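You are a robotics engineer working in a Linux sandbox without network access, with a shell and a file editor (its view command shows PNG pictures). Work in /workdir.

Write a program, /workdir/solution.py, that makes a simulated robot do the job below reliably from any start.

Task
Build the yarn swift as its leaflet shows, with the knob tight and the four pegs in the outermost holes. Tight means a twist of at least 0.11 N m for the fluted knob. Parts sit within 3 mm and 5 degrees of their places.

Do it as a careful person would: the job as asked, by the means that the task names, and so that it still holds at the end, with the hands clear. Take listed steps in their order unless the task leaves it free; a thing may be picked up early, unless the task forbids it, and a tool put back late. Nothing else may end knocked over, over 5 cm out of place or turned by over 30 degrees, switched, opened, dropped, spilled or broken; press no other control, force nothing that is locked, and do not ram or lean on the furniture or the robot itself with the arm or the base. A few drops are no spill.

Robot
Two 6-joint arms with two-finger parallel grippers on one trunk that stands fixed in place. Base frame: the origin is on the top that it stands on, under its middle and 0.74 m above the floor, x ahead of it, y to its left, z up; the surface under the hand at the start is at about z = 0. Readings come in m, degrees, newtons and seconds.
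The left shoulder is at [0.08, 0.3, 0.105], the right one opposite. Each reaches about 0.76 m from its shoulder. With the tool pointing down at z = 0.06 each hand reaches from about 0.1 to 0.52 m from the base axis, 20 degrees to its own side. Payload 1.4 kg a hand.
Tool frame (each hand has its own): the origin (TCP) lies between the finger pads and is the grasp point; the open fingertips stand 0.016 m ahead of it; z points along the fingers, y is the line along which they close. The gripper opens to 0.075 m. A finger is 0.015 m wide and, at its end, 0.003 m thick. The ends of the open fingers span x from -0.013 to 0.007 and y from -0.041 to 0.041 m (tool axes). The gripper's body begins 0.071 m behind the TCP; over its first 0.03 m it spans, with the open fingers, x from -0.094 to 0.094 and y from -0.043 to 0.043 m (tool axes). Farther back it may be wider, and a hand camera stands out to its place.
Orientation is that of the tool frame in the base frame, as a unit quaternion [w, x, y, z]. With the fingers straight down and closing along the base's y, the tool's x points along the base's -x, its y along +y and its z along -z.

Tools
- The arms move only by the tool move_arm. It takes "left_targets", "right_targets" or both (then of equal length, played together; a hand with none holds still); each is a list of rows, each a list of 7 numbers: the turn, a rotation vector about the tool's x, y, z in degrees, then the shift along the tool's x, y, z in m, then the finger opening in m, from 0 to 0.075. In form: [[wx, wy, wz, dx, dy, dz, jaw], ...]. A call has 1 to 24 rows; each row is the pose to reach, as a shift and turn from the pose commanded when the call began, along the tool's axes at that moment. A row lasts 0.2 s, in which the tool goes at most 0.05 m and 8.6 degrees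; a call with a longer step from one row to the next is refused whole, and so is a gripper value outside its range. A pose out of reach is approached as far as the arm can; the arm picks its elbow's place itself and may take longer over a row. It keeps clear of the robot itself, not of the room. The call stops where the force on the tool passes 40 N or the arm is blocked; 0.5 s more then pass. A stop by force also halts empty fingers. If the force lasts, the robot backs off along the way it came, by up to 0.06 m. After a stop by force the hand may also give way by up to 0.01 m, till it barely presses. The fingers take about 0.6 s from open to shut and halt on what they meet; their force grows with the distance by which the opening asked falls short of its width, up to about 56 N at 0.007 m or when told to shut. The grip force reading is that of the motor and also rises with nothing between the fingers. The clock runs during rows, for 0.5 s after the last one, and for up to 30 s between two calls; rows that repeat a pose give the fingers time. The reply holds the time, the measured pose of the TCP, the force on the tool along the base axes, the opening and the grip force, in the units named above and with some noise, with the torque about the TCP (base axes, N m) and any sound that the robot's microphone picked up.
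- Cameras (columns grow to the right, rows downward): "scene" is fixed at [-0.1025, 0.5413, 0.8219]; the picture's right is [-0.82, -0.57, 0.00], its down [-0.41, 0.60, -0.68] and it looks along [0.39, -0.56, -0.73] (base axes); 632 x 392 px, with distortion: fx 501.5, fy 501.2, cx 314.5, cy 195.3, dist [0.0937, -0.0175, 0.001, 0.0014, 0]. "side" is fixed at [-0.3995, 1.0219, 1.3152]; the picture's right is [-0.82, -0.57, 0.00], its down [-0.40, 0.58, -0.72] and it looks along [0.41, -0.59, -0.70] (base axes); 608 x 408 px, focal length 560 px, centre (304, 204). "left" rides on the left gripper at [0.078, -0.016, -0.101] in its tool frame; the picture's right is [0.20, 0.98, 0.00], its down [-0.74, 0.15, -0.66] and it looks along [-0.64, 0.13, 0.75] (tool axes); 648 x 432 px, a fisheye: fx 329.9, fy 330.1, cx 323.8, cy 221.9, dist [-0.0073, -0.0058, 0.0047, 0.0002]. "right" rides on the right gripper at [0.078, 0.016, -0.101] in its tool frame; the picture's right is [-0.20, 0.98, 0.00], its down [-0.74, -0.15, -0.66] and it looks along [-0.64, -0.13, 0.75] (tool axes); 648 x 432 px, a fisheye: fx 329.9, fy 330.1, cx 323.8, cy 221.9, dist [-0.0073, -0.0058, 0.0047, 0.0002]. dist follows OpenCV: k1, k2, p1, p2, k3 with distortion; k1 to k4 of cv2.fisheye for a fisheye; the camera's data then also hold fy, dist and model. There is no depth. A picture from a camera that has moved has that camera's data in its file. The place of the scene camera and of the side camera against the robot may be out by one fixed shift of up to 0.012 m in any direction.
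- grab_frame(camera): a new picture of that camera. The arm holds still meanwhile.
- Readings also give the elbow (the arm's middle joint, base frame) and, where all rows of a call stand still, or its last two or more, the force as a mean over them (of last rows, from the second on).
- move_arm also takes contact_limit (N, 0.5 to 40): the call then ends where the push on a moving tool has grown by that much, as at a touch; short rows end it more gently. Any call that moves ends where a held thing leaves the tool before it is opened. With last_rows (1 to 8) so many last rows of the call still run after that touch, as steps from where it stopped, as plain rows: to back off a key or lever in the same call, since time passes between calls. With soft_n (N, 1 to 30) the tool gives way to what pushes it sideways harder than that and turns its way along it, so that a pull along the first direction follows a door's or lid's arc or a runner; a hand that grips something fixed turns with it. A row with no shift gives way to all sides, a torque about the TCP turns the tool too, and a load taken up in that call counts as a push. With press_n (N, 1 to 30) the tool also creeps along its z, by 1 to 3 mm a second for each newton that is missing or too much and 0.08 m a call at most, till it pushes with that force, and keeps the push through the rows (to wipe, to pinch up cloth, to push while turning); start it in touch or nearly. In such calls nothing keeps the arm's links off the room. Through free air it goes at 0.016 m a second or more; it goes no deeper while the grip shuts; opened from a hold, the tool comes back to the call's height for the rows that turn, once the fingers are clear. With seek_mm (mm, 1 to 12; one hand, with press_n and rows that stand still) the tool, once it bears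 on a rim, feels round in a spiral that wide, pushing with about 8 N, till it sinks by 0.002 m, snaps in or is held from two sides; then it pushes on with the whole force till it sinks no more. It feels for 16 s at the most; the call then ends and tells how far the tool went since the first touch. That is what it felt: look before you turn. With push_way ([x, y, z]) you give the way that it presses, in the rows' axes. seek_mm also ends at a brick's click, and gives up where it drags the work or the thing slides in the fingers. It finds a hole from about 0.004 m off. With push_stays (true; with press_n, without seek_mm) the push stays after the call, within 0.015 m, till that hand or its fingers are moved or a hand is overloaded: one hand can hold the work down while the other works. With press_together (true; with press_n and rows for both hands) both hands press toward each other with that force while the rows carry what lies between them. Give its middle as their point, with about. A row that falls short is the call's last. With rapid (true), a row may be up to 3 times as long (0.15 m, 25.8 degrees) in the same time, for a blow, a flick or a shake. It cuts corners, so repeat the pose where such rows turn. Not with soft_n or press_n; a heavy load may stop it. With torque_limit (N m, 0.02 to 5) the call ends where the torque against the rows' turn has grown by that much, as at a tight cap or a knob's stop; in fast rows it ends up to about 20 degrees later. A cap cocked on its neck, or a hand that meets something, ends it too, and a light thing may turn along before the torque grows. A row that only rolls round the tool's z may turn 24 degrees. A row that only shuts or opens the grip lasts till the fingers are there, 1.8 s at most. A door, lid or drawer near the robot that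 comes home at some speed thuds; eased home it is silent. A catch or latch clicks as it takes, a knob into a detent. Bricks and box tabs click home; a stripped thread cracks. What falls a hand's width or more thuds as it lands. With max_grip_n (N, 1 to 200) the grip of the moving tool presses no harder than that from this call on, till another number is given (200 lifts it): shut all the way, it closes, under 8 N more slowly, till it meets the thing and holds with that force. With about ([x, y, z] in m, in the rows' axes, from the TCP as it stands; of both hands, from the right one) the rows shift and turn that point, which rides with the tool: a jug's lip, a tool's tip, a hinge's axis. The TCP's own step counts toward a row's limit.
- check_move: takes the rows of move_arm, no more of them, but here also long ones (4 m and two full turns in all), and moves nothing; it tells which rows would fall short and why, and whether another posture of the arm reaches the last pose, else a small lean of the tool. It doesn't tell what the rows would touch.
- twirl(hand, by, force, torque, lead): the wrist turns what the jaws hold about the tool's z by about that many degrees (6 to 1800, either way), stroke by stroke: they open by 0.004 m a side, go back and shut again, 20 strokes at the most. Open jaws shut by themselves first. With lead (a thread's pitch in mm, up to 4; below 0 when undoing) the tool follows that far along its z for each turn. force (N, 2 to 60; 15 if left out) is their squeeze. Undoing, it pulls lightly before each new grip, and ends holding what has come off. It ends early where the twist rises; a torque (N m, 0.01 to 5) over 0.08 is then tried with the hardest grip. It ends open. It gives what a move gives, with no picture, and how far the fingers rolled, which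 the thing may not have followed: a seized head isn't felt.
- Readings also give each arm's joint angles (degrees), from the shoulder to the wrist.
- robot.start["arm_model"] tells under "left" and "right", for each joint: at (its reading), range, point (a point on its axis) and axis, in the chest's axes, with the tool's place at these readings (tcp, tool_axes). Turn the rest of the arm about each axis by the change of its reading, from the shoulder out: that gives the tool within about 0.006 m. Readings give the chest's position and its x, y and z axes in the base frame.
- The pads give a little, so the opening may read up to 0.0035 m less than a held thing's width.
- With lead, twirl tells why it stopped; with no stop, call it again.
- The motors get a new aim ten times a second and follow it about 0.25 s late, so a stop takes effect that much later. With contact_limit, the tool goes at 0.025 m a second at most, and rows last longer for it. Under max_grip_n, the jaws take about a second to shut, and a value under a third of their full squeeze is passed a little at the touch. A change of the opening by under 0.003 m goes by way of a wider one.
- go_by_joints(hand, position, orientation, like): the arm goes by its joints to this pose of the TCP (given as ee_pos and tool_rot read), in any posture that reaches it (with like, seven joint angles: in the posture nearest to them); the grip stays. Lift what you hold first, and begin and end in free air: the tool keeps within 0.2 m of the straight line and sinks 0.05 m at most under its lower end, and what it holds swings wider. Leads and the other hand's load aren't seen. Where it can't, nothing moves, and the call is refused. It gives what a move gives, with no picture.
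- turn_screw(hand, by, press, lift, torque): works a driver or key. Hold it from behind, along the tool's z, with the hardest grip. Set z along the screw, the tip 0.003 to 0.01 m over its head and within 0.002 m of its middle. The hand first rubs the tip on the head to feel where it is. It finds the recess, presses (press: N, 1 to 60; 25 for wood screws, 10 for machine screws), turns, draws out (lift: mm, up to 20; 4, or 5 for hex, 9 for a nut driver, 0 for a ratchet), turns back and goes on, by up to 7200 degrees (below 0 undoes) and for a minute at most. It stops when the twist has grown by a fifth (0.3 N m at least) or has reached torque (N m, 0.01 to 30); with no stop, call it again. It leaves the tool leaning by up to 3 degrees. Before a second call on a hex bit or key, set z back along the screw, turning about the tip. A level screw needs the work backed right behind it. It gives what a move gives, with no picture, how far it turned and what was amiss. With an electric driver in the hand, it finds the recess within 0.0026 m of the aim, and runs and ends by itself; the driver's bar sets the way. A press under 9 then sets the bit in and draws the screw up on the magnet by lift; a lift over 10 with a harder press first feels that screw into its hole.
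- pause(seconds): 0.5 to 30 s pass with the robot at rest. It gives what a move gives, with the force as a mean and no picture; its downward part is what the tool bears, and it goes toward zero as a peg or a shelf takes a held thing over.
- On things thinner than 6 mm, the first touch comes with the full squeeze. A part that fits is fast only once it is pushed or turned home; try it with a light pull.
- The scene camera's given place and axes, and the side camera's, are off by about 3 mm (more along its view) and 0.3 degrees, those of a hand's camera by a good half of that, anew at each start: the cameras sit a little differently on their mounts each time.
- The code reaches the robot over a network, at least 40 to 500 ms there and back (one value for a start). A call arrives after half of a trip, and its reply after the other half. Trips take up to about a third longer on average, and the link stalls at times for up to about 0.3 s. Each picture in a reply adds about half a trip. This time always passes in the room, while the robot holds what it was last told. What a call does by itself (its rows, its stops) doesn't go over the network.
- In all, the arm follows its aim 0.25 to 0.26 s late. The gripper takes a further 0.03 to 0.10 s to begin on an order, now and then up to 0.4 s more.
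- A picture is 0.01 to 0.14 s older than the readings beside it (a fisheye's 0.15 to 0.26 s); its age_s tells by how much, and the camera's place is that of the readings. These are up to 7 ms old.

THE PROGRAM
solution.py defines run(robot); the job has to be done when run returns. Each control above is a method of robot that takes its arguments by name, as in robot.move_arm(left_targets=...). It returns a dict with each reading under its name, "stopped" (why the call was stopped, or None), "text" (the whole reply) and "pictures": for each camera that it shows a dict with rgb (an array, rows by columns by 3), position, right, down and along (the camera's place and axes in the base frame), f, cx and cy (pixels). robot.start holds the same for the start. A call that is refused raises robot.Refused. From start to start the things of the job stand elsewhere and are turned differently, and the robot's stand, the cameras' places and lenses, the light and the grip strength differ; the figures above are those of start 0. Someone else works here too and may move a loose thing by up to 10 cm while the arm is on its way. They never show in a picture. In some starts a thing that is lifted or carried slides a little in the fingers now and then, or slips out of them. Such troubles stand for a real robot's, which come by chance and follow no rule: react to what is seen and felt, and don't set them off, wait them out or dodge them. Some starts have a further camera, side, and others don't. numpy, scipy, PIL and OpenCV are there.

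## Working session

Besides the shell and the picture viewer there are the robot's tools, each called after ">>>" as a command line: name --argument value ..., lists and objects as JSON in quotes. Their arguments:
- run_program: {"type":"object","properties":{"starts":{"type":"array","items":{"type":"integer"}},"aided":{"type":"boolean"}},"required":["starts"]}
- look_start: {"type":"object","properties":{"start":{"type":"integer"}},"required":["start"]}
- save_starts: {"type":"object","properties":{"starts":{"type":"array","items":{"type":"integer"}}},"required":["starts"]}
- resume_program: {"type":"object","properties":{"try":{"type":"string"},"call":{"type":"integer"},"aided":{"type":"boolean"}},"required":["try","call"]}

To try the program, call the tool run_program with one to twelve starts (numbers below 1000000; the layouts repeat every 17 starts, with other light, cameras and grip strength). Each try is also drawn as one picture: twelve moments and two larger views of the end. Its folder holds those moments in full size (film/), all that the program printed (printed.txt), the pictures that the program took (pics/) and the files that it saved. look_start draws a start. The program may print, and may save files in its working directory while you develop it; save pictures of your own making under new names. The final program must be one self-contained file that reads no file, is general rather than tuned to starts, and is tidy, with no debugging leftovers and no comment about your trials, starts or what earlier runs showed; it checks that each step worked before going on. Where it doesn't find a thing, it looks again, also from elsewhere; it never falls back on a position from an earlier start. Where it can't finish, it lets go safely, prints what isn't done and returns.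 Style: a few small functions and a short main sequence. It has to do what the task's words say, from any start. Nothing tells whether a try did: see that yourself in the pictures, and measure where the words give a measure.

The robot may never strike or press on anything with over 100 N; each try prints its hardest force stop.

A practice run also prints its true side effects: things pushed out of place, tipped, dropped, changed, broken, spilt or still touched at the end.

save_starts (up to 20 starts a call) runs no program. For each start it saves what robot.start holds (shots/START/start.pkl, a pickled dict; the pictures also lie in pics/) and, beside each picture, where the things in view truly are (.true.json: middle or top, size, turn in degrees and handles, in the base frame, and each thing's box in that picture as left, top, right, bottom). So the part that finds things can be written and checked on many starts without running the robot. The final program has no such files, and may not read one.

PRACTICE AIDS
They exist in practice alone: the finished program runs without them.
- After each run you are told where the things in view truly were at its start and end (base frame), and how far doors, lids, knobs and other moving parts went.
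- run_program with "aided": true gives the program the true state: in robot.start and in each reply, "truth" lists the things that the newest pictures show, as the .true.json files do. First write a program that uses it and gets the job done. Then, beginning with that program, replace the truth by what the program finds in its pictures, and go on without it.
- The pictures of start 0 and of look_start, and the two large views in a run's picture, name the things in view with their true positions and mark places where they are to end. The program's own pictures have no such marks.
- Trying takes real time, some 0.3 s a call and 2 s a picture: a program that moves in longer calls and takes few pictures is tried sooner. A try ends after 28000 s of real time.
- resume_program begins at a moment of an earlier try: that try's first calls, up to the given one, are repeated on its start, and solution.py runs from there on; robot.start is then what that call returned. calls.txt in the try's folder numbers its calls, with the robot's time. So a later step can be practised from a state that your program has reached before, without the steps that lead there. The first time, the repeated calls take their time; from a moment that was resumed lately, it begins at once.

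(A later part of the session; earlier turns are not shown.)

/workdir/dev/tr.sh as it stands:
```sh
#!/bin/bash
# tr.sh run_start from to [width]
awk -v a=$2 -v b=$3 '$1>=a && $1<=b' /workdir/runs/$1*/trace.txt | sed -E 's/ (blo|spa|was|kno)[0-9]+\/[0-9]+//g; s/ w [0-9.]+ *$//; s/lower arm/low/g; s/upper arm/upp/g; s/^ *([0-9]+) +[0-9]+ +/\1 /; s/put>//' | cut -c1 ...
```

```bash
cd /workdir/dev; cat hook.py; cat ed.py build.py resume.py mkstate.py; cat exp_catch.py; ls
```

```text
# ================================================================ development hook
import pickle as _pickle, time as _time, traceback as _tb, inspect as _inspect
_KIND={'swift foot':'foot','thick spacer':'spacer','nylon washer':'washer','lower swift arm':'lower arm','upper swift arm':'upper arm','swift peg':'peg','fluted knob':'knob','peg block':'block'}
_MID={'foot':0.045,'spacer':0.011,'washer':0.004,'lower arm':0.01,'upper arm':0.01,'peg':0.0627,'knob':0.013,'block':0.012}
class _Rec:
    def __init__(s,robot):
        s.robot,s.start,s.Refused,s.log,s.n,s.last,s.truth=robot,robot.start,robot.Refused,[],0,robot.start,None
        s.f=open('trace.txt','w')
    def _do(s,name,kw):
        r=getattr(s.robot,name)(**kw); s.n+=1
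        s.log.append((name,kw,{k:({c:{a:b for a,b in p.items() if a!='rgb'} for c,p in v.items()} if k=='pictures' else v) for k,v in r.items()}))
        if name=='move_arm': s.last=r
        else: s.truth=r.get('truth')
        return r
    def move_arm(s,**kw): return s._do('move_arm',kw)
    def grab_frame(s,**kw): return s._do('grab_frame',kw)
    def say(s,*a): print('%3d %5.0f'%(s.n,s.last.get('time_s',0)),*a,file=s.f,flush=True)
_v=lambda x,k=1000,f='%.1f':'['+' '.join(f%(k*a) for a in np.ravel(x))+']'
def _where(): return '>'.join([f.function for f in _inspect.stack(0)[2:9] if f.function in('survey','search','pick','align','slide_down','plug_in','check_seat','recover','turn_knob','park','travel','settle','set_jaw','rise')][::-1])
_send,_look,_run,_pick,_put,_find,_recover=Hand.send,Hand.look,run,pick,put,World.find,recover
def _send2(h,joints,**o):
    r=_send(h,joints,**o); R=h.robot; n=h.arm.name; L=R.last
    extra=[l for l in L['text'].split('\n') if any(w in l for w in ('leant','sound','heard','reach','thud','click','crack'))]
    R.say(n[0],_where(),len(joints),'tcp',_v(origin(h.pose)),'lag',_v(joints[-1]-h.arm.joints,1),'miss',_v(origin(link_poses(h.arm.joints)[-1])-origin(link_poses(joints[-1]-h.bias)[-1])),'w %.1f'%(1000*h.width),*(['tq',_v(L[n+'_wrist_torque'],1,'%.2f')] if 'knob' in _where() else []),r or '',*extra)
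    return r
def _errors(h,parts):
    out=[]
    for p in parts:
        c=apply(p.pose,[[0,0,_MID[p.kind]]])[0]; T=[t for t in h.robot.truth or [] if _KIND.get(t['name'])==p.kind]
        if T:
            t=min(T,key=lambda t:norm(c-t['centre'])); out.append('%s err %s tilt %.1f/%s'%(p.kind,_v(c-t['centre']),np.degrees(np.arccos(min(1,p.pose[2,2]))),t.get('tilt'))+(' yaw %.1f'%(wrap(2*(heading_of(p.pose)-t['yaw']))/2) if 'arm' in p.kind else ''))
    return out
def _look2(h):
    W=h.world; W.debug=None; _look(h); T=h.traces
    sh=' '.join('%s%s%d/%d'%(p.kind[:3],'*' if p is h.load else '',100*share(of_part(T,p)),support(of_part(T,p))[1]) for p in W.parts if of_part(T,p))
    P=[p for p in dict.fromkeys(_FOCUS) if p.rides_on(W.table) and p is not W.table]
    ex=[]
    if h.load:
        ex=['guess %d %.2f'%W.debug if W.debug else '','inhand',_v(origin(h.load.offset))]
        if _SEAT: ex+=['off',_v(origin(h.load.pose)-origin(_SEAT[0].pose))]
    h.robot.say('  LOOK',_where(),sh,*ex,*_errors(h,P))
_FOCUS=[];_SEAT=[];_TRIES=[]
def _pick2(hand,part,grip):
    _FOCUS[:]=[part]; _SEAT[:]=[]
    hand.robot.say('=== PICK',part.kind,hand.arm.name,_v(origin(part.pose)),'posture',_v(posture_of(hand.arm,part.pose@grip),1,'%.2f')); return _pick(hand,part,grip)
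def _put2(hand,part,seat):
    _FOCUS[:]=[part,seat.parent]; _SEAT[:]=[seat]
    hand.robot.say('=== PUT',part.kind,hand.arm.name,_v(origin(seat.pose)),'posture',_v(posture_of(hand.arm,seat.pose@inv(part.offset)),1,'%.2f')); return _put(hand,part,seat)
_turn_knob=turn_knob
def turn_knob(hand,*a):
    world=hand.world; _FOCUS[:]=[world.knob,world.foot,world.lower]; r=_turn_knob(hand,*a); _R.say('  TWIST %.2f knob z %.1f'%(r,1000*origin(world.knob.offset)[2])); return r
def _find2(W,part,views):
    r=_find(W,part,views); _R.say('  FIND',part.kind,r,len(views),_v(W.debug,1,'%.2f'),_v(origin(part.pose))); return r
Hand.send,Hand.look,pick,put,World.find=_send2,_look2,_pick2,_put2,_find2
def print(*a,**k):
    import builtins
    if 'file' in k: return builtins.print(*a,**k)
    _R.say('!!!',*a)
    if a[0].startswith('Trying'): _TRIES.append('%d:%s'%(_R.n,a[0][26:66]))
    else: builtins.print(_R.n,*a)
def run(robot):
    global _R
    _R=_Rec(robot); t0=_time.time()
    try: _run(_R)
    except Exception: print(_tb.format_exc()[-900:])
    st={k:({c:dict(p) for c,p in v.items()} if k=='pictures' else v) for k,v in robot.start.items()}
    _pickle.dump((st,_R.log),open('log.pkl','wb'))
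    print('retries %d'%len(_TRIES),*_TRIES[:3],'calls',_R.n,'sim %.0f'%_R.last.get('time_s',0),'real %.0f'%(_time.time()-t0))
def sub(f,a,b,cnt=1):
    import glob
    f=glob.glob('/workdir/dev/src/'+f+'*')[0]
    s=open(f).read()
    assert a in s,(f,a[:70])
    open(f,'w').write(s.replace(a,b,cnt))
def cut(f,a,b,new):
    """replaces from the start of a up to the start of b (b None: to the end)"""
    import glob
    f=glob.glob('/workdir/dev/src/'+f+'*')[0]
    s=open(f).read(); i=s.index(a); j=len(s) if b is None else s.index(b,i+1)
    open(f,'w').write(s[:i]+new+s[j:])
import glob,sys
src=''.join(open(f).read() for f in sorted(glob.glob('/workdir/dev/src/*.py')))
open('/workdir/dev/sol.py','w').write(src)
if len(sys.argv)>1:
    extra=''.join(open(f if f[0]=='/' else '/workdir/dev/'+f).read() for f in sys.argv[1:] if f!='clean')
    open('/workdir/solution.py','w').write(src+extra)
print(len(src.split('\n')),'lines')

def _restore(robot):
    import pickle,base64,zlib,io
    class U(pickle.Unpickler):
        def find_class(s,mod,name): return globals()[name] if mod=='sol' else super().find_class(mod,name)
    W,H=U(io.BytesIO(zlib.decompress(base64.b64decode(_STATE)))).load()
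    for h in H: h.robot=robot
    for p in W.parts: p.become(p.kind)
    return W,H
def _run(robot): _experiment(*_restore(robot))
"""mkstate.py run version n1 n2 ...: the program's state after these calls -> runs/.../state_n.py (embeds it)"""
from replay import *
import base64,zlib
run=glob.glob('/workdir/runs/'+sys.argv[1]+'*')[0]; m=module(sys.argv[2]); N=[int(a) for a in sys.argv[3:]]; R=Robot(run,max(N)+1); H=[]
init=m.Hand.__init__
def init2(h,*a): init(h,*a); H.append(h)
m.Hand.__init__=init2; m.print=lambda *a:None; do=R._do
def do2(name):
    if R.n in N:
        keep=[(h.robot,h.view,h.traces) for h in H]
        for h in H:
            h.robot,h.traces=None,[]
            if h.view: h.view=copy.copy(h.view); h.view.tones=h.view.clear=h.view.glare=None
        blob=pickle.dumps((H[0].world,H)); open(run+'/state_%d.pkl'%R.n,'wb').write(blob)
        open(run+'/state_%d.py'%R.n,'w').write('\n_STATE=%r\n'%base64.b64encode(zlib.compress(blob)))
        for h,k in zip(H,keep): h.robot,h.view,h.traces=k
    return do(name)
R._do=do2
try: m.run(R)
except Done: pass

def _experiment(W,H):
    import builtins
    hand=next(h for h in H if h.load); part=hand.load; rng=np.random.default_rng(1); R=hand.robot
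    def truth():
        t=[t for t in R.last.get('truth',[]) if _KIND.get(t['name'])==part.kind][0]; return t['centre'][2]-0.058,(t['foot_top_z'][1]-t['foot_top_z'][0]-0.02)/0.44*57.3
    def seat0():
        s=bolt_seat(W,part,heading_of(part.pose))
        if part is W.upper and abs(wrap(heading_of(s.pose)-heading_of(part.pose)))>90: s=s.moved(turn(Z,180))
        return s
    ph=np.linspace(0,2*np.pi,25)
    def wobble(a,r=0,yaw=3,n=1):
        p=np.linspace(0,2*np.pi*n,24*n+1); e=np.minimum(1,np.minimum(p,p[::-1])/0.8)
        return shift(r*e*np.cos(2.3*p),r*e*np.sin(1.7*p),0.015)@turn(Z,yaw*e*np.sin(2.5*p))@turn(X,a*e*np.cos(p))@turn(Y,a*e*np.sin(p))@shift(z=-0.015)
    def star(seat,h,k): hand.follow(tool_above(part,seat.moved(shift(*ring(0.007,5)[[0,2,4,1,3,0]].T)@turn(Z,[3,-3,3,-3,3,0])),h-0.007),0.25); hand.glide(tool_above(part,seat,h-0.012),0.25)
    def peck(seat,h,k):
        s=seat.moved(shift(*rng.uniform(-0.002,0.002,2))@turn(Z,rng.uniform(-1,1))@turn(Y,rng.uniform(-1,1)))
        hand.send(hand.aims(tool_above(part,s,h+np.array([0.005,0.005,0,-0.005,-0.01,-0.01]))))
    def wob4(seat,h,k): hand.follow(tool_above(part,seat.moved(wobble(4)[::1-2*(k%2)]),h-0.012),0.3)
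    def wobr(seat,h,k): hand.follow(tool_above(part,seat.moved(wobble(3,0.005)[::1-2*(k%2)]),h-0.009),0.3)
    methods=[(star,4),(peck,10),(wob4,4),(wobr,4)]; turn_of={0.006:0,-0.003:0}; res={}
    for trial in range(44):
        try: watch(hand,seat0().parent)
        except Trouble as t: R.say('trouble',t)
        base=seat0(); a=rng.uniform(0,6.28); seat=base.moved(shift(0.0015*np.cos(a),0.0015*np.sin(a))@turn(Y,rng.uniform(-1.5,1.5))@turn(Z,rng.uniform(-1,1)))
        hand.glide(tool_above(part,seat,0.036),0.25)
        for aim,limit in ((0.006,0.016),(-0.003,0.006)):
            hand.glide(tool_above(part,seat,aim),0.25); h=offset_from(seat,part)[Z]
            if truth()[0]<limit: continue
            m,reps=methods[turn_of[aim]%len(methods)]; turn_of[aim]+=1; t0=R.last['time_s']; p0=truth()[1]
            for k in range(reps):
                m(seat,h,k)
                if truth()[0]<limit: break
            ok=truth()[0]<limit; res.setdefault((aim,m.__name__),[]).append(k+1 if ok else 'X')
            R.say('RES',trial,aim,m.__name__,k+1,ok,'t %.1f pitch %.1f %.1f'%(R.last['time_s']-t0,p0,truth()[1]))
            if not ok: break
        hand.glide(tool_above(part,base,0.036),0.4)
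    for k in sorted(res): builtins.print(k,res[k])
ba0.py
ba7.pkl
base.py
build.py
cal7.txt
col.py
ed.py
em0.py
exp.py
exp_catch.py
exp_step.py
fing.py
fit0.py
geo.py
hook.py
kin0.py
lay.py
mask_left.npy
mask_right.npy
mkstate.py
mont.py
off.py
poses7.pkl
replay.py
resume.py
sol.py
src
t1.py
t2.py
t_al.py
t_det.py
t_dry.py
t_ev.py
t_fr.py
t_fr2.py
t_gl.py
t_ins.py
t_l5.py
t_lf.py
t_miss.py
t_mv.py
t_osc.py
t_osc2.py
t_peg.py
t_peg2.py
t_peg3.py
t_pl.py
t_px.py
t_room.py
t_rooms.py
t_sag.py
t_seq.py
t_show.py
t_sl.py
t_z.py
tr.sh
versions
vis.py
```

```bash
cd /workdir/dev; export OMP_NUM_THREADS=1 OPENBLAS_NUM_THREADS=1; cat t_ev.py; echo ------; cat t_sl.py; echo -----; ls /workdir/runs | tr '\n' ' '; cat t_dry.py; cat t_l5.py
```

```text
"""lists jumps of the true positions between calls (aided runs)"""
import pickle,glob,sys,numpy as np
for run in sorted(glob.glob('/workdir/runs/'+sys.argv[1]+'*')):
    st,log=pickle.load(open(run+'/log.pkl','rb')); last={}; tr={}
    for l in open(run+'/trace.txt'):
        if '===' in l: step=' '.join(l.split()[3:6])
        try: tr[int(l.split()[0])]=step
        except Exception: pass
    for n,(k,kw,r) in enumerate(log,1):
        for t in r.get('truth') or []:
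            nm=t['name']
            if nm in('swift peg','tulip bloom','leaflet','tulip stem','crochet toadstool','soil pad'): continue
            c=np.array(t['centre'])
            if nm in last and np.linalg.norm(c-last[nm][1])>0.008 and abs(c[2]-last[nm][1][2])<0.003 and c[2]<0.047 and nm!='thick spacer': print(run[-2:],nm,'calls',last[nm][0],n,last[nm][1][:2],'->',c[:2],'yaw',last[nm][2],t['yaw'],tr.get(n))
            last[nm]=(n,c,t['yaw'])
------
import re,glob,sys,numpy as np
for run in sorted(glob.glob('/workdir/runs/'+sys.argv[1]+'*')):
    prev=None; out=[]
    for l in open(run+'/trace.txt'):
        if '=== PICK' in l: prev=None
        g=re.search(r'(\w+)\*(\d+)/\d+.*guess (\d+) .*inhand \[([^\]]*)\]',l)
        if g:
            p=np.array(g[4].split(),float)
            if prev is not None and np.linalg.norm(p-prev)>1.2: out.append('%s@%s%s'%(g[1],l.split()[0],np.round(p-prev,1)))
            prev=p
    print(run[-7:],' '.join(out))
-----
002_start0 003_start7 004_start7 005_start7 006_start7 007_start7 008_start7 009_start7 010_start7 011_start7 012_start7 013_start7 014_start7 015_start7 016_start7 017_start17 017_start18 017_start19 017_start20 017_start21 017_start22 018_start23 018_start24 018_start25 018_start26 018_start27 018_start28 018_start29 018_start30 018_start31 018_start32 018_start33 019_start48 020_start34 020_start35 020_start36 020_start37 020_start38 020_start39 020_start40 020_start43 020_start48 020_start49 021_start37 022_start37 023_start51 023_start52 023_start53 023_start54 023_start56 023_start60 024_start54 """kinematic dry run: no pictures, perfect execution"""
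import sys; sys.path.insert(0,'/workdir/dev')
from off import *
import sol
class Mock:
    class Refused(Exception): pass
    def __init__(s,W): s.W=W; s.cmd={}; s.calls=0; s.rows=0; s.start=None; s.turns=0
    def move_arm(s,left_targets=None,right_targets=None,**kw):
        n='left' if left_targets else 'right'; rows=left_targets or right_targets; assert len(rows)<=24
        P=[np.eye(4)]+[from_twist(np.roll(r[:6],3)) for r in rows]
        for a,b in zip(P,P[1:]):
            t=to_twist(inv(a)@b); assert norm(t[:3])<=0.05 and norm(t[3:])<=8.6,t
        T=s.cmd[n]=s.cmd[n]@P[-1]; s.calls+=1; s.rows+=len(rows); q=Rotation.from_matrix(T[:3,:3]).as_quat()
        w=rows[-1][6]; arm=[a for a in s.W.arms if a.name==n][0]
        if w==0:
            held=[p for p in s.W.parts if p.parent is arm.tool]
            p=held[0] if held else min([p for p in s.W.parts if p.kind in HANDLING],key=lambda p:min(norm(origin(p.pose@HANDLING[p.kind].turns[:,None]@HANDLING[p.kind].grips)-origin(arm.tool.pose),axis=-1).ravel()))
            w=HANDLING[p.kind].width-0.0005
        return {n+'_ee_pos':origin(T),n+'_tool_rot':[q[3],*q[:3]],n+'_gripper_width':w,'stopped':None}
def dry(W,verbose=True):
    R=Mock(W); hands=[]
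    for a in W.arms:
        a.park=np.array([0,0.17,0.2,0,30,0]); a.note(a.stand@link_poses(a.readings_at(tool_at(a,HOME)))[-1]); R.cmd[a.name]=a.latest; hands.append(Hand(R,W,a))
    sol.Hand.look=lambda self:None; hands[0].partner,hands[1].partner=hands[::-1]
    log=[]; op=sol.plan_path
    def pp(space,start,goal,jaw,load=None):
        t=time.time()
        c=op(space,start,goal,jaw,load)
        if c is None: log.append('NOPATH(%.0fs)'%(time.time()-t)); return c
        r=c; c=c[0]
        if len(c)>1 and not any(f.function=='has_path' for f in __import__('inspect').stack(0)):
            tools=tool_at(space.arm,between(np.vstack([posture_of(space.arm,start),c]),30)); m=space.margin(tools,jaw,None if load is None else moved(tools,load))
            log.append('%s%d/%d%s'%('L' if load is not None else 'e',1000*r[1],len(c),'(%.0fs)'%(time.time()-t) if time.time()-t>2 else ''))
        return r
    sol.plan_path=pp; opick=sol.pick
    def pk(hand,part,grip): log.append('| '+hand.arm.name[0].upper()+':'+part.kind[:3]); return opick(hand,part,grip)
    sol.pick=pk; t0=time.time(); ok=True
    try:
        stack(W,hands,W.spacer); lay_lower_arm(W,hands)
        for p in (W.upper,W.washer,W.knob): stack(W,hands,p)
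        arm,grip,h=plan_stroke(W); log.append('| stroke %s %d tilt %d'%(arm.name[0],h[0]-h[-1],np.degrees(np.arccos(-grip[2,2]))))
        set_pegs(W,hands); let_go(W,hands)
    except Trouble as e: log.append('FAILED '+str(e)); ok=False
    sol.plan_path=op; sol.pick=opick
    return ok,' '.join(log)+' calls %d rows %d t %.0f'%(R.calls,R.rows,time.time()-t0)
if __name__=='__main__':
    for s in eval(sys.argv[1]):
        print(s,dry(pickle.load(open(f'/tmp/w{s}.pkl','rb')))[1],flush=True)
from off import *
import sol
for s in eval(sys.argv[1]):
  W=pickle.load(open(f'/tmp/w{s}.pkl','rb'))
  for a in W.arms: a.park=choose_park(W,a)
  offs=(-0.1,-0.08,-0.06,-0.048,-0.034,-0.015,0,0.015,0.032,0.045,0.06,0.08,0.1); tilts=(-30,-20,-10,0,10,20,30,40)
  H=Handling(BAR_WIDTH,0.018,0.06,0.05,offs,tilts,180)
  for p in (W.lower,W.upper):
    R=np.array([rate(W,a,p,[seat_of(p)],False,H.grips)[0].reshape(len(offs),len(tilts),2) for a in W.arms])
    print(s,p.kind,np.round(1000*R.max((0,2,3))).astype(int))
    if len(sys.argv)>2 and p is W.lower:
        for a in (0,1):
            for t in (0,1): print(a,t); print(np.round(1000*R[a,:,:,t].T).astype(int))
```

```bash
cd /workdir/dev; export OMP_NUM_THREADS=1 OPENBLAS_NUM_THREADS=1; for r in 017 018 019 020 023; do python t_ev.py $r 2>&1 | tail -30; done; echo; for r in 020 023; do python t_sl.py $r; done; grep -l "left the tool" /workdir/runs/*/trace.txt; grep "left the tool\|held thing" /workdir/runs/*/trace.txt | cut -c1-220
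```

```text
Traceback (most recent call last):
  File "/workdir/dev/t_ev.py", line 4, in <module>
    st,log=pickle.load(open(run+'/log.pkl','rb')); last={}; tr={}
    ^^^^^^
ValueError: too many values to unpack (expected 2)
Traceback (most recent call last):
  File "/workdir/dev/t_ev.py", line 4, in <module>
    st,log=pickle.load(open(run+'/log.pkl','rb')); last={}; tr={}
    ^^^^^^
ValueError: too many values to unpack (expected 2)
48 swift foot calls 182 183 [ 0.327 -0.169] -> [ 0.303 -0.143] yaw -79.0 -78.0 PUT washer right
34 upper swift arm calls 62 63 [ 0.389 -0.4  ] -> [ 0.391 -0.445] yaw -168.0 177.0 PUT lower arm
34 fluted knob calls 62 63 [ 0.437 -0.215] -> [ 0.424 -0.231] yaw -81.0 -130.0 PUT lower arm
34 upper swift arm calls 63 64 [ 0.391 -0.445] -> [ 0.358 -0.544] yaw 177.0 154.0 PUT lower arm
34 fluted knob calls 63 64 [ 0.424 -0.231] -> [ 0.217 -0.436] yaw -130.0 169.0 PUT lower arm
34 swift foot calls 146 147 [ 0.279 -0.15 ] -> [ 0.275 -0.141] yaw 93.0 95.0 PUT upper arm
34 swift foot calls 147 148 [ 0.275 -0.141] -> [ 0.233 -0.043] yaw 95.0 109.0 PUT upper arm
34 nylon washer calls 147 148 [ 0.151 -0.067] -> [ 0.14  -0.064] yaw 127.0 129.0 PUT upper arm
34 peg block calls 129 152 [0.192 0.062] -> [0.117 0.063] yaw -92.0 -90.0 PUT upper arm
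52 swift foot calls 137 138 [ 0.375 -0.371] -> [ 0.384 -0.345] yaw -81.0 -54.0 PUT upper arm
54 peg block calls 226 227 [0.296 0.177] -> [0.288 0.178] yaw -77.0 -79.0 PUT upper arm
54 swift foot calls 333 334 [ 0.343 -0.004] -> [ 0.377 -0.026] yaw 106.0 103.0 PUT washer right
56 peg block calls 329 330 [0.178 0.119] -> [0.168 0.122] yaw -36.0 -28.0 PUT upper arm
56 peg block calls 403 404 [0.166 0.122] -> [0.156 0.12 ] yaw -27.0 -24.0 PUT upper arm
60 fluted knob calls 175 176 [0.222 0.267] -> [0.13  0.279] yaw -161.0 -163.0 PICK knob left

start34 upp@151[-4.3  2.8  8.2] upp@153[ 1.3 -0.7  1.4] upp@155[ 0.8 -1.2 -0.4] upp@157[-2.5 -1.1  5.6] upp@167[ 2.8 -0.1  5.9] upp@359[2.4 0.  6.4]
start35 low@91[0.  0.  3.6] upp@201[ 0.5 -0.1  2.6] upp@248[-0.5 -0.2  7.2] upp@271[0.9 0.1 2.1]
start36 low@172[1.2 0.1 1.2] low@190[-3.4 -1.7 -1.3] low@263[ 4.1 -0.1  6.1]
start37 upp@147[ 0.1  0.1 -1.9] peg@401[ 0.5 -0.5 -5.1] peg@408[ 4.  -0.2  2.3] peg@415[ 1.4 -0.2 -0.6] peg@456[-8.9  1.   5.4] peg@470[ 3.6 -0.3 -2.2] peg@493[ 1.4  0.1 -0.8] peg@507[ 6.3 -0.8  0.2] peg@510[ 2.6 -0.4 -2. ] peg@513[ 1.2 -0.2 -0.9] peg@516[ 1.  -0.1 -0.9]
start38 upp@105[ 0.1  0.1 -3.8] upp@146[-0.3 -0.2 -3.7] upp@200[ 0.3  0.  -2.8] peg@458[-9.5  0.9  4.7] peg@564[-4.9  3.2  2.3] peg@571[-15.8   3.6  11. ] peg@575[ 16.5  -4.8 -11.9] peg@579[ 6.4 -2.4 -3.3] peg@584[-1.1  0.2  0.7] peg@606[-10.4   1.6   6.2]
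start39 
start40 upp@185[-0.2  0.1 -1.8] peg@416[ 2.5 -0.5 -0.9] peg@453[ 1.2 -0.4 -0.6] peg@459[ 1.4  0.  -0.6] peg@469[-5.1  0.5  3.4] peg@576[-15.1   1.3   5. ]
start43 upp@156[ 0.1  0.  -1.6] upp@171[ 0.1  0.  -1.8] upp@204[ 0.3 -0.1  3.6] upp@222[ 0.7  0.  -3.4] upp@238[ 0.6 -0.1 -2.2] upp@254[-0.1 -0.1  5.3] upp@273[ 0.3  0.1 -1.6]
start48 low@115[ 5.7 -0.4  5.6] low@156[-0.6  0.  -2. ] low@182[2.3 0.  1.4]
start49 
start51 spa@57[-1.7 -0.2  1.8] upp@127[-0.9  1.7  5.3] upp@150[ 0.6 -0.7 -1.8] upp@153[-1.2 -0.3 -1.9] upp@155[0.  2.1 5.3] upp@159[ 0.3 -0.1 -1.5] upp@175[ 0.3 -0.5 -1.5] upp@178[ 0.8 -0.5 -6.8] upp@182[ 2.2 -0.1 10.1] upp@184[-2.5  1.6 -6.6] upp@212[-2.3  1.7  6.8] upp@216[ 0.9  0.2 -2.8] upp@254[-0.5  1.5  1.9] upp@269[ 0.3 -0.3 -1.5] upp@274[-0.9  0.9  2.6] upp@284[ 0.7  0.  -3. ] upp@307[ 0.3  0.  -1.9] upp@316[-0.2 -0.3  1.4] upp@336[-0.8  0.3  3.5] upp@379[ 0.2  0.2 -2.1] upp@382[-0.2  0.  -7.3] upp@384[0.6 1.2 0.8] upp@404[-0.5  0.6  3.8] upp@421[ 0.  -0.4 -1.4] upp@427[-0.4 -0.1 -2.9] upp@430[-0.4  0.1 -3.1] upp@432[0.4 1.1 2.2]
start52 spa@59[-1.5 -0.2  2.5] upp@139[ 1.3  0.8 -6.9] upp@141[ 0.3 -1.2 -1.5]
start53 spa@55[-1.3 -0.1  2.5] upp@132[0.  0.5 3.4] upp@146[-2.7 -0.1  0.8] kno@192[ 0.5 -0.1  1.6]
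start54 spa@54[-1.4 -0.1  2.3] low@115[-1.2 -0.2  9.6] upp@150[ 0.  -0.2 -1.3] upp@232[-0.7 -0.1 -2.5]
start56 spa@56[-2.3 -0.2  2.9] upp@165[-0.8  0.9  1.3] upp@171[ 0.5 -0.3 -2.7] upp@173[ 0.1  0.1 -1.5] upp@178[-0.1 -0.1 -1.2] upp@202[ 0.4 -0.1  3.5] upp@204[0.1 0.9 1.2] upp@224[ 0.6 -0.3 -2. ] upp@227[-0.3 -0.2 -1.3] upp@232[0.4 1.  0.8] upp@319[ 0.8  0.  -2.3] upp@325[-0.2 -1.3  0.6] upp@329[-0.6 -0.1 -3.4] upp@331[ 0.5  2.2 -1.7] upp@333[ 0.6  1.  -0.6] upp@337[0.  0.  1.7] upp@344[ 1.4 -0.4  2.7] upp@367[-0.1 -0.5 -1.5] upp@370[-0.2 -0.4 -2.1] upp@372[0.2 1.  0.9] upp@374[-0.2  0.3  1.4] upp@378[-0.4 -0.2  2.7] upp@388[ 0.3  0.3 -3.9] upp@411[-0.7 -0.3 -5. ]
start60 spa@56[-2.1  0.2  2.8]
/workdir/runs/020_start36/trace.txt
/workdir/runs/020_start48/trace.txt
/workdir/runs/023_start56/trace.txt
/workdir/runs/020_start36/trace.txt:223   623 l pick>settle 6 tcp [294.2 334.9 66.8] lag [0.1 -0.1 -0.2 0.4 -0.2 -0.0] miss [0.6 -0.9 -1.3] w 0.0 stopped in row 6 (left hand): the held thing left the tool; the commanded 
/workdir/runs/020_start36/trace.txt:223   623 !!! the left arm was stopped: stopped in row 6 (left hand): the held thing left the tool; the commanded pose is now the measured one; trying again
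/workdir/runs/020_start48/trace.txt: 61   128 r pick>settle 3 tcp [321.3 137.3 62.3] lag [0.1 -1.3 0.6 -1.5 -0.6 -0.3] miss [-1.5 -2.6 -5.7] w 0.0 stopped in row 1 (right hand): the held thing left the tool; the commande
/workdir/runs/020_start48/trace.txt: 61   128 !!! the right arm was stopped: stopped in row 1 (right hand): the held thing left the tool; the commanded pose is now the measured one; trying again
/workdir/runs/023_start56/trace.txt:260   546 r travel 23 tcp [398.8 -314.0 130.4] lag [48.6 1.5 -0.8 3.4 -7.2 52.1] miss [115.3 -268.5 4.4] w 0.0 stopped in row 8 (right hand): the held thing left the tool; the commande
/workdir/runs/023_start56/trace.txt:260   546 !!! Trying again, because the right arm was stopped (stopped in row 8 (right hand): the held thing left the tool; the commanded pose is now the measured one).
/workdir/runs/023_start56/trace.txt:288   588 r travel 23 tcp [399.7 -320.7 136.5] lag [45.4 7.7 -7.1 10.3 3.6 43.6] miss [116.2 -273.5 9.7] w 0.0 stopped in row 8 (right hand): the held thing left the tool; the commande
/workdir/runs/023_start56/trace.txt:288   588 !!! Trying again, because the right arm was stopped (stopped in row 8 (right hand): the held thing left the tool; the commanded pose is now the measured one).
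```

```bash
cd /workdir/dev; ./tr.sh 023_start56 236 305 230; ls /workdir/runs/023_start56 /workdir/runs/023_start56/film
```

```text
236 r travel 16 tcp [350.5 -391.2 57.1] lag [-0.0 -0.6 -0.4 -0.0 0.2 0.3] miss [0.2 1.2 0.2]
237 LOOK align upp*92/69 guess 0 1.06 inhand [36.5 0.9 6.8] off [-0.2 1.0 36.5] upp err [1.8 -2.0 1.5] tilt 0.2/0 yaw -0.2
238 r align>settle 3 tcp [351.6 -391.2 48.7] lag [-0.4 -0.4 -0.1 -0.2 0.8 0.1] miss [1.4 1.2 2.4]
239 LOOK align upp*97/69 guess 0 1.12 inhand [36.4 0.9 6.9] off [1.5 0.8 28.4] upp err [1.4 -2.2 1.4] tilt 0.4/1 yaw -0.5
240 r align>settle 3 tcp [351.3 -391.3 48.8] lag [-0.2 -0.4 -0.1 -0.2 0.5 0.3] miss [1.2 1.1 2.5]
241 r slide_down 4 tcp [350.8 -391.2 36.9] lag [-0.2 -0.3 -0.2 -0.2 0.5 0.2] miss [0.6 1.3 2.3]
242 LOOK slide_down upp*100/69 guess 0 1.15 inhand [36.4 0.9 6.8] off [0.7 0.8 16.3] upp err [1.6 -2.2 1.3] tilt 0.3/1 yaw -0.6
243 r slide_down 5 tcp [350.7 -391.4 21.7] lag [-0.1 -0.1 0.1 -0.8 0.4 0.2] miss [0.5 1.0 4.4]
244 LOOK slide_down upp*100/69 guess 0 1.15 inhand [36.5 0.8 6.5] off [0.2 0.7 1.4] upp err [1.2 -2.3 1.4] tilt 0.1/0 yaw -0.5
245 r  3 tcp [350.5 -390.7 21.6] lag [-0.2 -0.7 -0.3 0.0 0.7 -0.0] miss [0.2 0.7 -0.0]
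246 r set_jaw 3 tcp [350.7 -390.6 21.7] lag [-0.2 -0.7 -0.3 0.0 0.7 -0.1] miss [0.4 0.8 0.1]
247 r rise 6 tcp [349.8 -390.5 54.6] lag [0.0 -0.3 -0.4 0.3 0.0 0.1] miss [-1.2 0.1 -3.1]
248 LOOK check_seat upp97/88 upp err [2.9 -1.5 0.0] tilt 0.1/0 yaw -0.5
248 === PICK upp right [321.9 -398.5 0.0] posture [-17.07 0.31 0.02 32.58 9.94 -0.01]
249 r pick>travel 4 tcp [352.9 -390.7 68.0] lag [0.1 -0.0 0.0 0.0 0.1 0.2] miss [-0.0 -0.9 -0.1]
250 LOOK pick upp100/98 upp err [3.2 -1.6 0.0] tilt 0.1/0 yaw -0.5
251 r pick>settle 4 tcp [354.7 -391.2 44.3] lag [-0.0 -0.0 0.3 0.0 0.3 -0.0] miss [1.6 -1.3 1.4]
252 LOOK pick upp100/102 upp err [3.1 -1.7 0.0] tilt 0.1/0 yaw -0.6
253 r pick>settle 4 tcp [354.2 -391.4 18.8] lag [0.1 -0.2 0.4 -0.2 0.1 0.3] miss [1.3 -1.4 0.9]
254 r pick>settle 4 tcp [354.6 -391.6 18.8] lag [0.1 -0.2 0.5 -0.2 0.1 0.2] miss [1.7 -1.5 0.9]
255 r pick>settle 4 tcp [353.6 -390.7 18.5] lag [0.0 -0.1 0.5 -0.1 0.1 0.2] miss [0.7 -0.6 0.6]
256 r pick>set_jaw 3 tcp [353.2 -389.7 18.3] lag [0.0 0.1 0.1 0.1 -0.2 0.3] miss [0.3 0.4 0.3]
257 r pick>settle 6 tcp [350.9 -388.2 61.1] lag [-0.1 -0.7 -0.5 0.5 -0.2 0.2] miss [-1.9 1.7 -6.8]
258 r pick>settle 4 tcp [352.2 -388.9 63.7] lag [-0.0 -0.6 -0.0 0.2 -0.2 0.1] miss [-0.7 1.2 -4.3]
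259 LOOK pick upp*96/86 guess 0 1.12 inhand [35.9 0.1 11.6] upp err [2.2 -2.6 0.5] tilt 1.0/1 yaw -0.2
259 === PUT upp right [249.5 -41.8 48.0] posture [49.29 0.34 0.07 -48.02 10.51 0.19]
260 r travel 23 tcp [398.8 -314.0 130.4] lag [48.6 1.5 -0.8 3.4 -7.2 52.1] miss [115.3 -268.5 4.4] w 0.0 stopped in row 8 (right hand): the held thing left the tool; the commanded pose is now the measured one
260 !!! Trying again, because the right arm was stopped (stopped in row 8 (right hand): the held thing left the tool; the commanded pose is now the measured one).
261 r recover>set_jaw 3 tcp [398.8 -314.2 130.3] lag [-0.0 0.0 -0.0 0.0 0.1 -0.0] miss [-1.0 0.2 -1.0]
262 r recover>rise 3 tcp [397.3 -314.2 130.5] lag [0.1 -0.1 -0.5 0.4 -0.1 0.1] miss [-1.5 0.0 -3.5]
263 r recover>search>travel 6 tcp [266.5 -311.7 169.3] lag [-0.2 -0.1 -0.1 0.1 0.2 0.4] miss [0.3 -0.3 -0.6]
264 LOOK recover>search foo91/35 low99/89 low err [3.4 -0.3 0.0] tilt 0.3/0 yaw 0.4
264 FIND upp True 1 [0.64 0.43 0.51 0.42 0.43 0.41 0.39 0.18 0.46 0.93] [347.8 -381.7 0.1]
264 === PICK upp right [347.8 -381.7 0.1] posture [-19.15 0.27 0.02 30.55 10.01 -0.06]
265 r pick>travel 6 tcp [313.5 -390.5 69.2] lag [0.1 0.4 -0.1 -0.1 0.4 -0.1] miss [-1.1 -1.4 1.3]
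266 LOOK pick low100/30 upp100/84 upp err [2.4 -1.8 0.1] tilt 0.1/0 yaw -0.7
267 r pick>settle 4 tcp [313.8 -390.0 44.6] lag [0.1 0.0 0.3 -0.4 0.3 0.2] miss [-0.1 -1.3 1.5]
268 LOOK pick low100/10 upp100/68 upp err [2.0 -1.9 0.2] tilt 0.1/0 yaw -0.7
269 r pick>settle 4 tcp [313.4 -389.7 19.9] lag [0.1 0.3 0.1 -0.2 0.2 0.1] miss [-0.2 -0.9 1.6]
270 r pick>settle 4 tcp [313.9 -390.0 19.4] lag [0.3 0.2 0.1 -0.1 -0.0 0.2] miss [0.2 -1.4 1.2]
271 r pick>settle 4 tcp [314.2 -389.6 19.1] lag [0.3 0.2 0.2 -0.0 -0.0 0.3] miss [0.6 -1.0 0.9]
272 r pick>settle 4 tcp [313.9 -388.9 18.8] lag [0.1 0.2 0.2 -0.1 0.2 0.2] miss [0.3 -0.3 0.6]
273 r pick>set_jaw 3 tcp [313.3 -388.3 18.2] lag [0.1 -0.0 0.2 -0.3 0.1 0.2] miss [-0.3 0.3 0.0]
274 r pick>settle 6 tcp [312.8 -388.3 66.2] lag [0.0 -0.2 -0.1 0.0 0.2 0.1] miss [-0.7 0.4 -2.2]
275 LOOK pick low100/32 upp*48/40 guess 0 0.64 inhand [-30.6 0.7 23.7] upp err [6.2 -1.1 47.9] tilt 0.2/0 yaw 0.0
275 !!! Trying again, because the upp does not lie well in the hand.
276 r recover>set_jaw 3 tcp [313.4 -388.9 68.0] lag [0.2 -0.2 0.3 -0.3 0.0 0.2] miss [-0.1 0.0 -0.4]
277 r recover>rise 3 tcp [312.5 -388.7 76.0] lag [0.2 -0.2 -0.0 -0.1 -0.1 0.3] miss [-0.8 0.2 -2.1]
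278 r recover>search>travel 6 tcp [249.7 -354.1 169.1] lag [0.1 -0.1 -0.2 0.1 0.0 0.0] miss [-0.1 -0.3 -1.1]
279 LOOK recover>search low100/55
279 FIND upp True 1 [0.92] [343.9 -381.9 0.0]
279 === PICK upp right [343.9 -381.9 0.0] posture [-13.41 0.32 0.02 25.65 0.01 -0.03]
280 r pick>travel 7 tcp [372.7 -375.6 67.8] lag [0.2 0.4 -0.6 0.1 0.1 0.1] miss [-2.4 -0.7 -0.3]
281 LOOK pick upp100/89 upp err [4.2 -2.0 -0.0] tilt 0.0/0 yaw 0.2
282 r pick>settle 4 tcp [374.3 -375.9 43.9] lag [0.1 0.3 -0.2 -0.0 0.2 -0.0] miss [-0.9 -0.7 1.0]
283 LOOK pick upp100/81 upp err [4.3 -2.1 -0.0] tilt 0.1/0 yaw 0.2
284 r pick>settle 4 tcp [375.5 -376.0 18.7] lag [0.1 0.3 -0.2 0.2 0.1 0.0] miss [0.1 -0.7 0.8]
285 r pick>set_jaw 3 tcp [374.5 -375.8 18.6] lag [0.2 0.1 -0.0 -0.2 -0.1 0.1] miss [-0.9 -0.5 0.7]
286 r pick>settle 6 tcp [375.9 -375.8 61.8] lag [0.1 -0.8 -0.3 0.7 -0.0 -0.0] miss [0.6 -0.5 -6.0]
287 LOOK pick upp*87/71 guess 0 1.00 inhand [31.7 -0.1 17.7] upp err [2.8 -2.0 1.0] tilt 1.0/0 yaw 0.0
287 === PUT upp right [251.4 -43.1 48.1] posture [48.99 0.34 0.07 -50.04 0.79 0.37]
288 r travel 23 tcp [399.7 -320.7 136.5] lag [45.4 7.7 -7.1 10.3 3.6 43.6] miss [116.2 -273.5 9.7] w 0.0 stopped in row 8 (right hand): the held thing left the tool; the commanded pose is now the measured one
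288 !!! Trying again, because the right arm was stopped (stopped in row 8 (right hand): the held thing left the tool; the commanded pose is now the measured one).
289 r recover>set_jaw 3 tcp [399.3 -321.3 136.1] lag [0.1 -0.0 -0.1 -0.0 0.1 -0.1] miss [-0.4 -0.6 -0.3]
290 r recover>search>travel 6 tcp [272.9 -314.1 169.9] lag [-0.2 -0.0 -0.0 0.1 0.5 -0.3] miss [0.5 -0.5 -0.1]
291 LOOK recover>search foo93/32 low99/86 low err [4.1 -0.6 0.1] tilt 0.5/0 yaw 0.5
291 FIND upp True 1 [0.65 0.44 0.51 0.39 0.44 0.36 0.13 0.46 0.94] [361.4 -376.8 0.0]
291 === PICK upp right [361.4 -376.8 0.0] posture [-11.79 0.34 0.02 25.14 9.91 -0.06]
292 r pick>travel 7 tcp [391.3 -369.3 68.1] lag [-0.0 0.1 -0.1 -0.3 0.0 -0.1] miss [-1.6 0.6 0.4]
293 LOOK pick upp100/98 upp err [3.6 -1.8 -0.0] tilt 0.1/0 yaw -0.6
294 r pick>settle 4 tcp [392.7 -370.0 44.6] lag [0.0 0.1 0.2 -0.3 0.1 0.1] miss [-0.0 -0.5 1.8]
295 LOOK pick upp100/102 upp err [3.3 -2.2 0.0] tilt 0.1/0 yaw -0.6
296 r pick>settle 4 tcp [392.5 -370.3 19.9] lag [0.0 0.2 0.1 -0.3 0.1 0.1] miss [-0.0 -0.5 1.9]
297 r pick>settle 4 tcp [392.5 -370.7 19.7] lag [0.1 0.3 -0.0 -0.0 0.0 0.2] miss [0.0 -1.0 1.7]
298 r pick>settle 4 tcp [393.0 -369.9 19.1] lag [0.0 0.4 -0.1 0.1 0.0 0.1] miss [0.5 -0.2 1.1]
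299 r pick>set_jaw 3 tcp [392.1 -369.7 18.2] lag [0.0 0.3 -0.2 0.1 0.1 0.1] miss [-0.4 0.0 0.2]
300 r pick>settle 6 tcp [391.8 -369.8 60.8] lag [0.1 -0.9 -0.3 0.4 -0.0 0.2] miss [-0.6 -0.0 -7.1]
301 LOOK pick upp*96/85 guess 0 1.12 inhand [34.9 0.0 11.7] upp err [3.4 -2.0 0.7] tilt 1.1/1 yaw -0.6
301 === PUT upp right [249.3 -42.8 48.1] posture [49.20 0.34 0.07 -49.80 10.38 0.66]
302 r travel 20 tcp [281.6 -45.8 116.7] lag [0.3 -0.4 -1.0 0.5 0.0 0.1] miss [0.2 -2.1 -7.2]
303 LOOK align foo98/40 low99/117 upp*88/85 guess 0 1.05 inhand [35.0 0.1 11.4] off [0.4 -3.0 51.3] upp err [3.8 -0.8 1.5] tilt 0.6/0 yaw 0.3 low err [4.3 -0.9 0.2] tilt 0.4/0 yaw 0.4
304 r align>settle 3 tcp [282.8 -45.0 110.4] lag [0.4 -0.3 -0.2 0.1 -0.0 0.4] miss [1.1 -1.6 -3.4]
305 r align>settle 4 tcp [282.5 -44.9 110.3] lag [0.3 -0.3 -0.3 0.1 0.0 0.3] miss [0.8 -1.4 -3.5]
/workdir/runs/023_start56:
calls.txt
film
film.png
log.pkl
pics
printed.txt
solution.py
trace.txt

/workdir/runs/023_start56/film:
00_0s.png
01_25s.png
02_74s.png
03_115s.png
04_145s.png
05_198s.png
06_276s.png
07_370s.png
08_473s.png
09_602s.png
10_864s.png
11_962s.png
```

```bash
cd /workdir/dev; ./tr.sh 020_start48 50 64 230; ./tr.sh 020_start36 214 226 230
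```

```text
50 r put 3 tcp [326.6 -168.6 43.9] lag [0.1 0.0 -0.2 0.2 -0.2 -0.1] miss [0.1 0.2 0.3]
51 r set_jaw 3 tcp [326.6 -168.6 43.9] lag [0.2 0.0 -0.2 0.2 -0.2 -0.2] miss [0.1 0.2 0.3]
52 r rise 8 tcp [326.1 -168.3 121.9] lag [0.0 -0.2 -0.3 0.2 -0.2 0.1] miss [-0.6 0.1 -2.1]
53 LOOK check_seat foo100/40 low100/60 upp92/47 spacer err [1.8 0.3 -1.4] tilt 0.4/0 foot err [1.0 0.6 0.3] tilt 0.1/0
53 === PICK low right [356.6 140.1 -0.1] posture [59.21 0.51 0.02 -60.03 30.00 -0.12]
54 r pick>travel 12 tcp [322.3 141.1 69.7] lag [-0.0 0.5 -0.6 0.5 -0.1 0.2] miss [-0.3 -0.1 1.7]
55 LOOK pick foo54/40 low89/80 upp52/48 low err [-0.0 -0.4 -0.1] tilt 0.1/0 yaw 0.1
56 r pick>settle 4 tcp [323.4 139.0 40.3] lag [0.1 -0.3 -0.0 -0.1 -0.1 0.2] miss [0.4 -1.4 -2.8]
57 LOOK pick foo58/40 low68/81 upp45/48 low err [-0.3 -0.5 -0.1] tilt 0.1/0 yaw 0.1
58 r pick>settle 4 tcp [323.2 139.6 17.7] lag [0.1 -0.1 0.1 -0.2 -0.2 0.3] miss [0.5 -0.7 -0.4]
59 r pick>set_jaw 3 tcp [324.1 139.6 17.7] lag [0.2 -0.1 0.1 0.0 -0.2 0.2] miss [1.4 -0.7 -0.4]
60 r pick>settle 6 tcp [321.2 138.0 62.7] lag [0.1 -0.6 0.1 -0.7 -0.4 -0.0] miss [-1.6 -2.4 -5.4]
61 r pick>settle 3 tcp [321.3 137.3 62.3] lag [0.1 -1.3 0.6 -1.5 -0.6 -0.3] miss [-1.5 -2.6 -5.7] w 0.0 stopped in row 1 (right hand): the held thing left the tool; the commanded pose is now the measured one
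61 !!! the right arm was stopped: stopped in row 1 (right hand): the held thing left the tool; the commanded pose is now the measured one; trying again
62 r recover>set_jaw 3 tcp [321.0 137.6 64.2] lag [-0.0 -0.2 0.9 -0.7 0.0 -0.2] miss [0.9 1.7 5.5]
63 r recover>rise 4 tcp [322.3 139.5 82.8] lag [0.0 0.3 -0.3 0.3 0.0 -0.2] miss [1.3 1.7 5.0]
64 r recover>search>park>travel 13 tcp [413.5 -278.2 136.4] lag [-0.0 -0.2 -0.2 0.6 0.0 0.2] miss [1.9 0.3 -1.5]
214 l rise 5 tcp [294.1 336.1 55.7] lag [0.1 -0.2 -0.3 0.2 -0.1 -0.0] miss [-1.1 -0.2 -2.0]
215 LOOK check_seat foo36/19 upp100/11 low66/81 peg100/6 peg100/62 peg100/65 peg100/40 low err [29.2 -17.2 0.1] tilt 0.0/0 yaw 0.1
215 === PICK low left [323.2 318.8 0.1] posture [8.70 0.24 0.02 -38.58 29.97 0.01]
216 l pick>travel 5 tcp [295.0 336.4 68.0] lag [0.2 -0.2 0.2 0.0 -0.2 0.3] miss [1.1 -0.0 0.3]
217 LOOK pick foo33/21 upp72/11 low59/80 peg100/13 peg100/40 peg98/63 peg96/53 low err [29.3 -17.4 0.1] tilt 0.1/0 yaw 0.0
218 l pick>settle 4 tcp [294.2 337.5 44.1] lag [-0.1 -0.1 0.4 -0.4 -0.3 -0.2] miss [0.4 1.4 1.2]
219 LOOK pick foo21/19 upp14/7 low56/80 peg100/53 peg98/63 peg96/51 low err [29.1 -17.5 0.1] tilt 0.1/0 yaw 0.1
220 l pick>settle 4 tcp [293.6 336.8 18.3] lag [-0.2 -0.0 0.1 -0.1 -0.0 -0.3] miss [-0.0 0.8 0.2]
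221 l pick>settle 3 tcp [293.7 334.5 17.9] lag [-0.0 -0.1 0.0 -0.0 0.1 -0.2] miss [0.0 -0.9 -0.3]
222 l pick>set_jaw 3 tcp [293.8 334.3 18.0] lag [0.1 0.1 -0.1 0.2 0.0 -0.1] miss [0.1 -1.1 -0.3]
223 l pick>settle 6 tcp [294.2 334.9 66.8] lag [0.1 -0.1 -0.2 0.4 -0.2 -0.0] miss [0.6 -0.9 -1.3] w 0.0 stopped in row 6 (left hand): the held thing left the tool; the commanded pose is now the measured one
223 !!! the left arm was stopped: stopped in row 6 (left hand): the held thing left the tool; the commanded pose is now the measured one; trying again
224 l recover>set_jaw 3 tcp [294.2 335.1 66.9] lag [-0.1 -0.0 0.0 -0.0 0.0 -0.1] miss [0.1 -0.7 -0.0]
225 l recover>rise 3 tcp [292.4 334.1 76.1] lag [-0.1 0.2 -0.6 0.2 0.1 -0.1] miss [-1.8 -1.0 -2.0]
226 l recover>search>travel 8 tcp [229.5 310.6 168.1] lag [0.4 0.1 -0.5 0.4 -0.0 0.3] miss [0.2 -1.4 -1.9]
```

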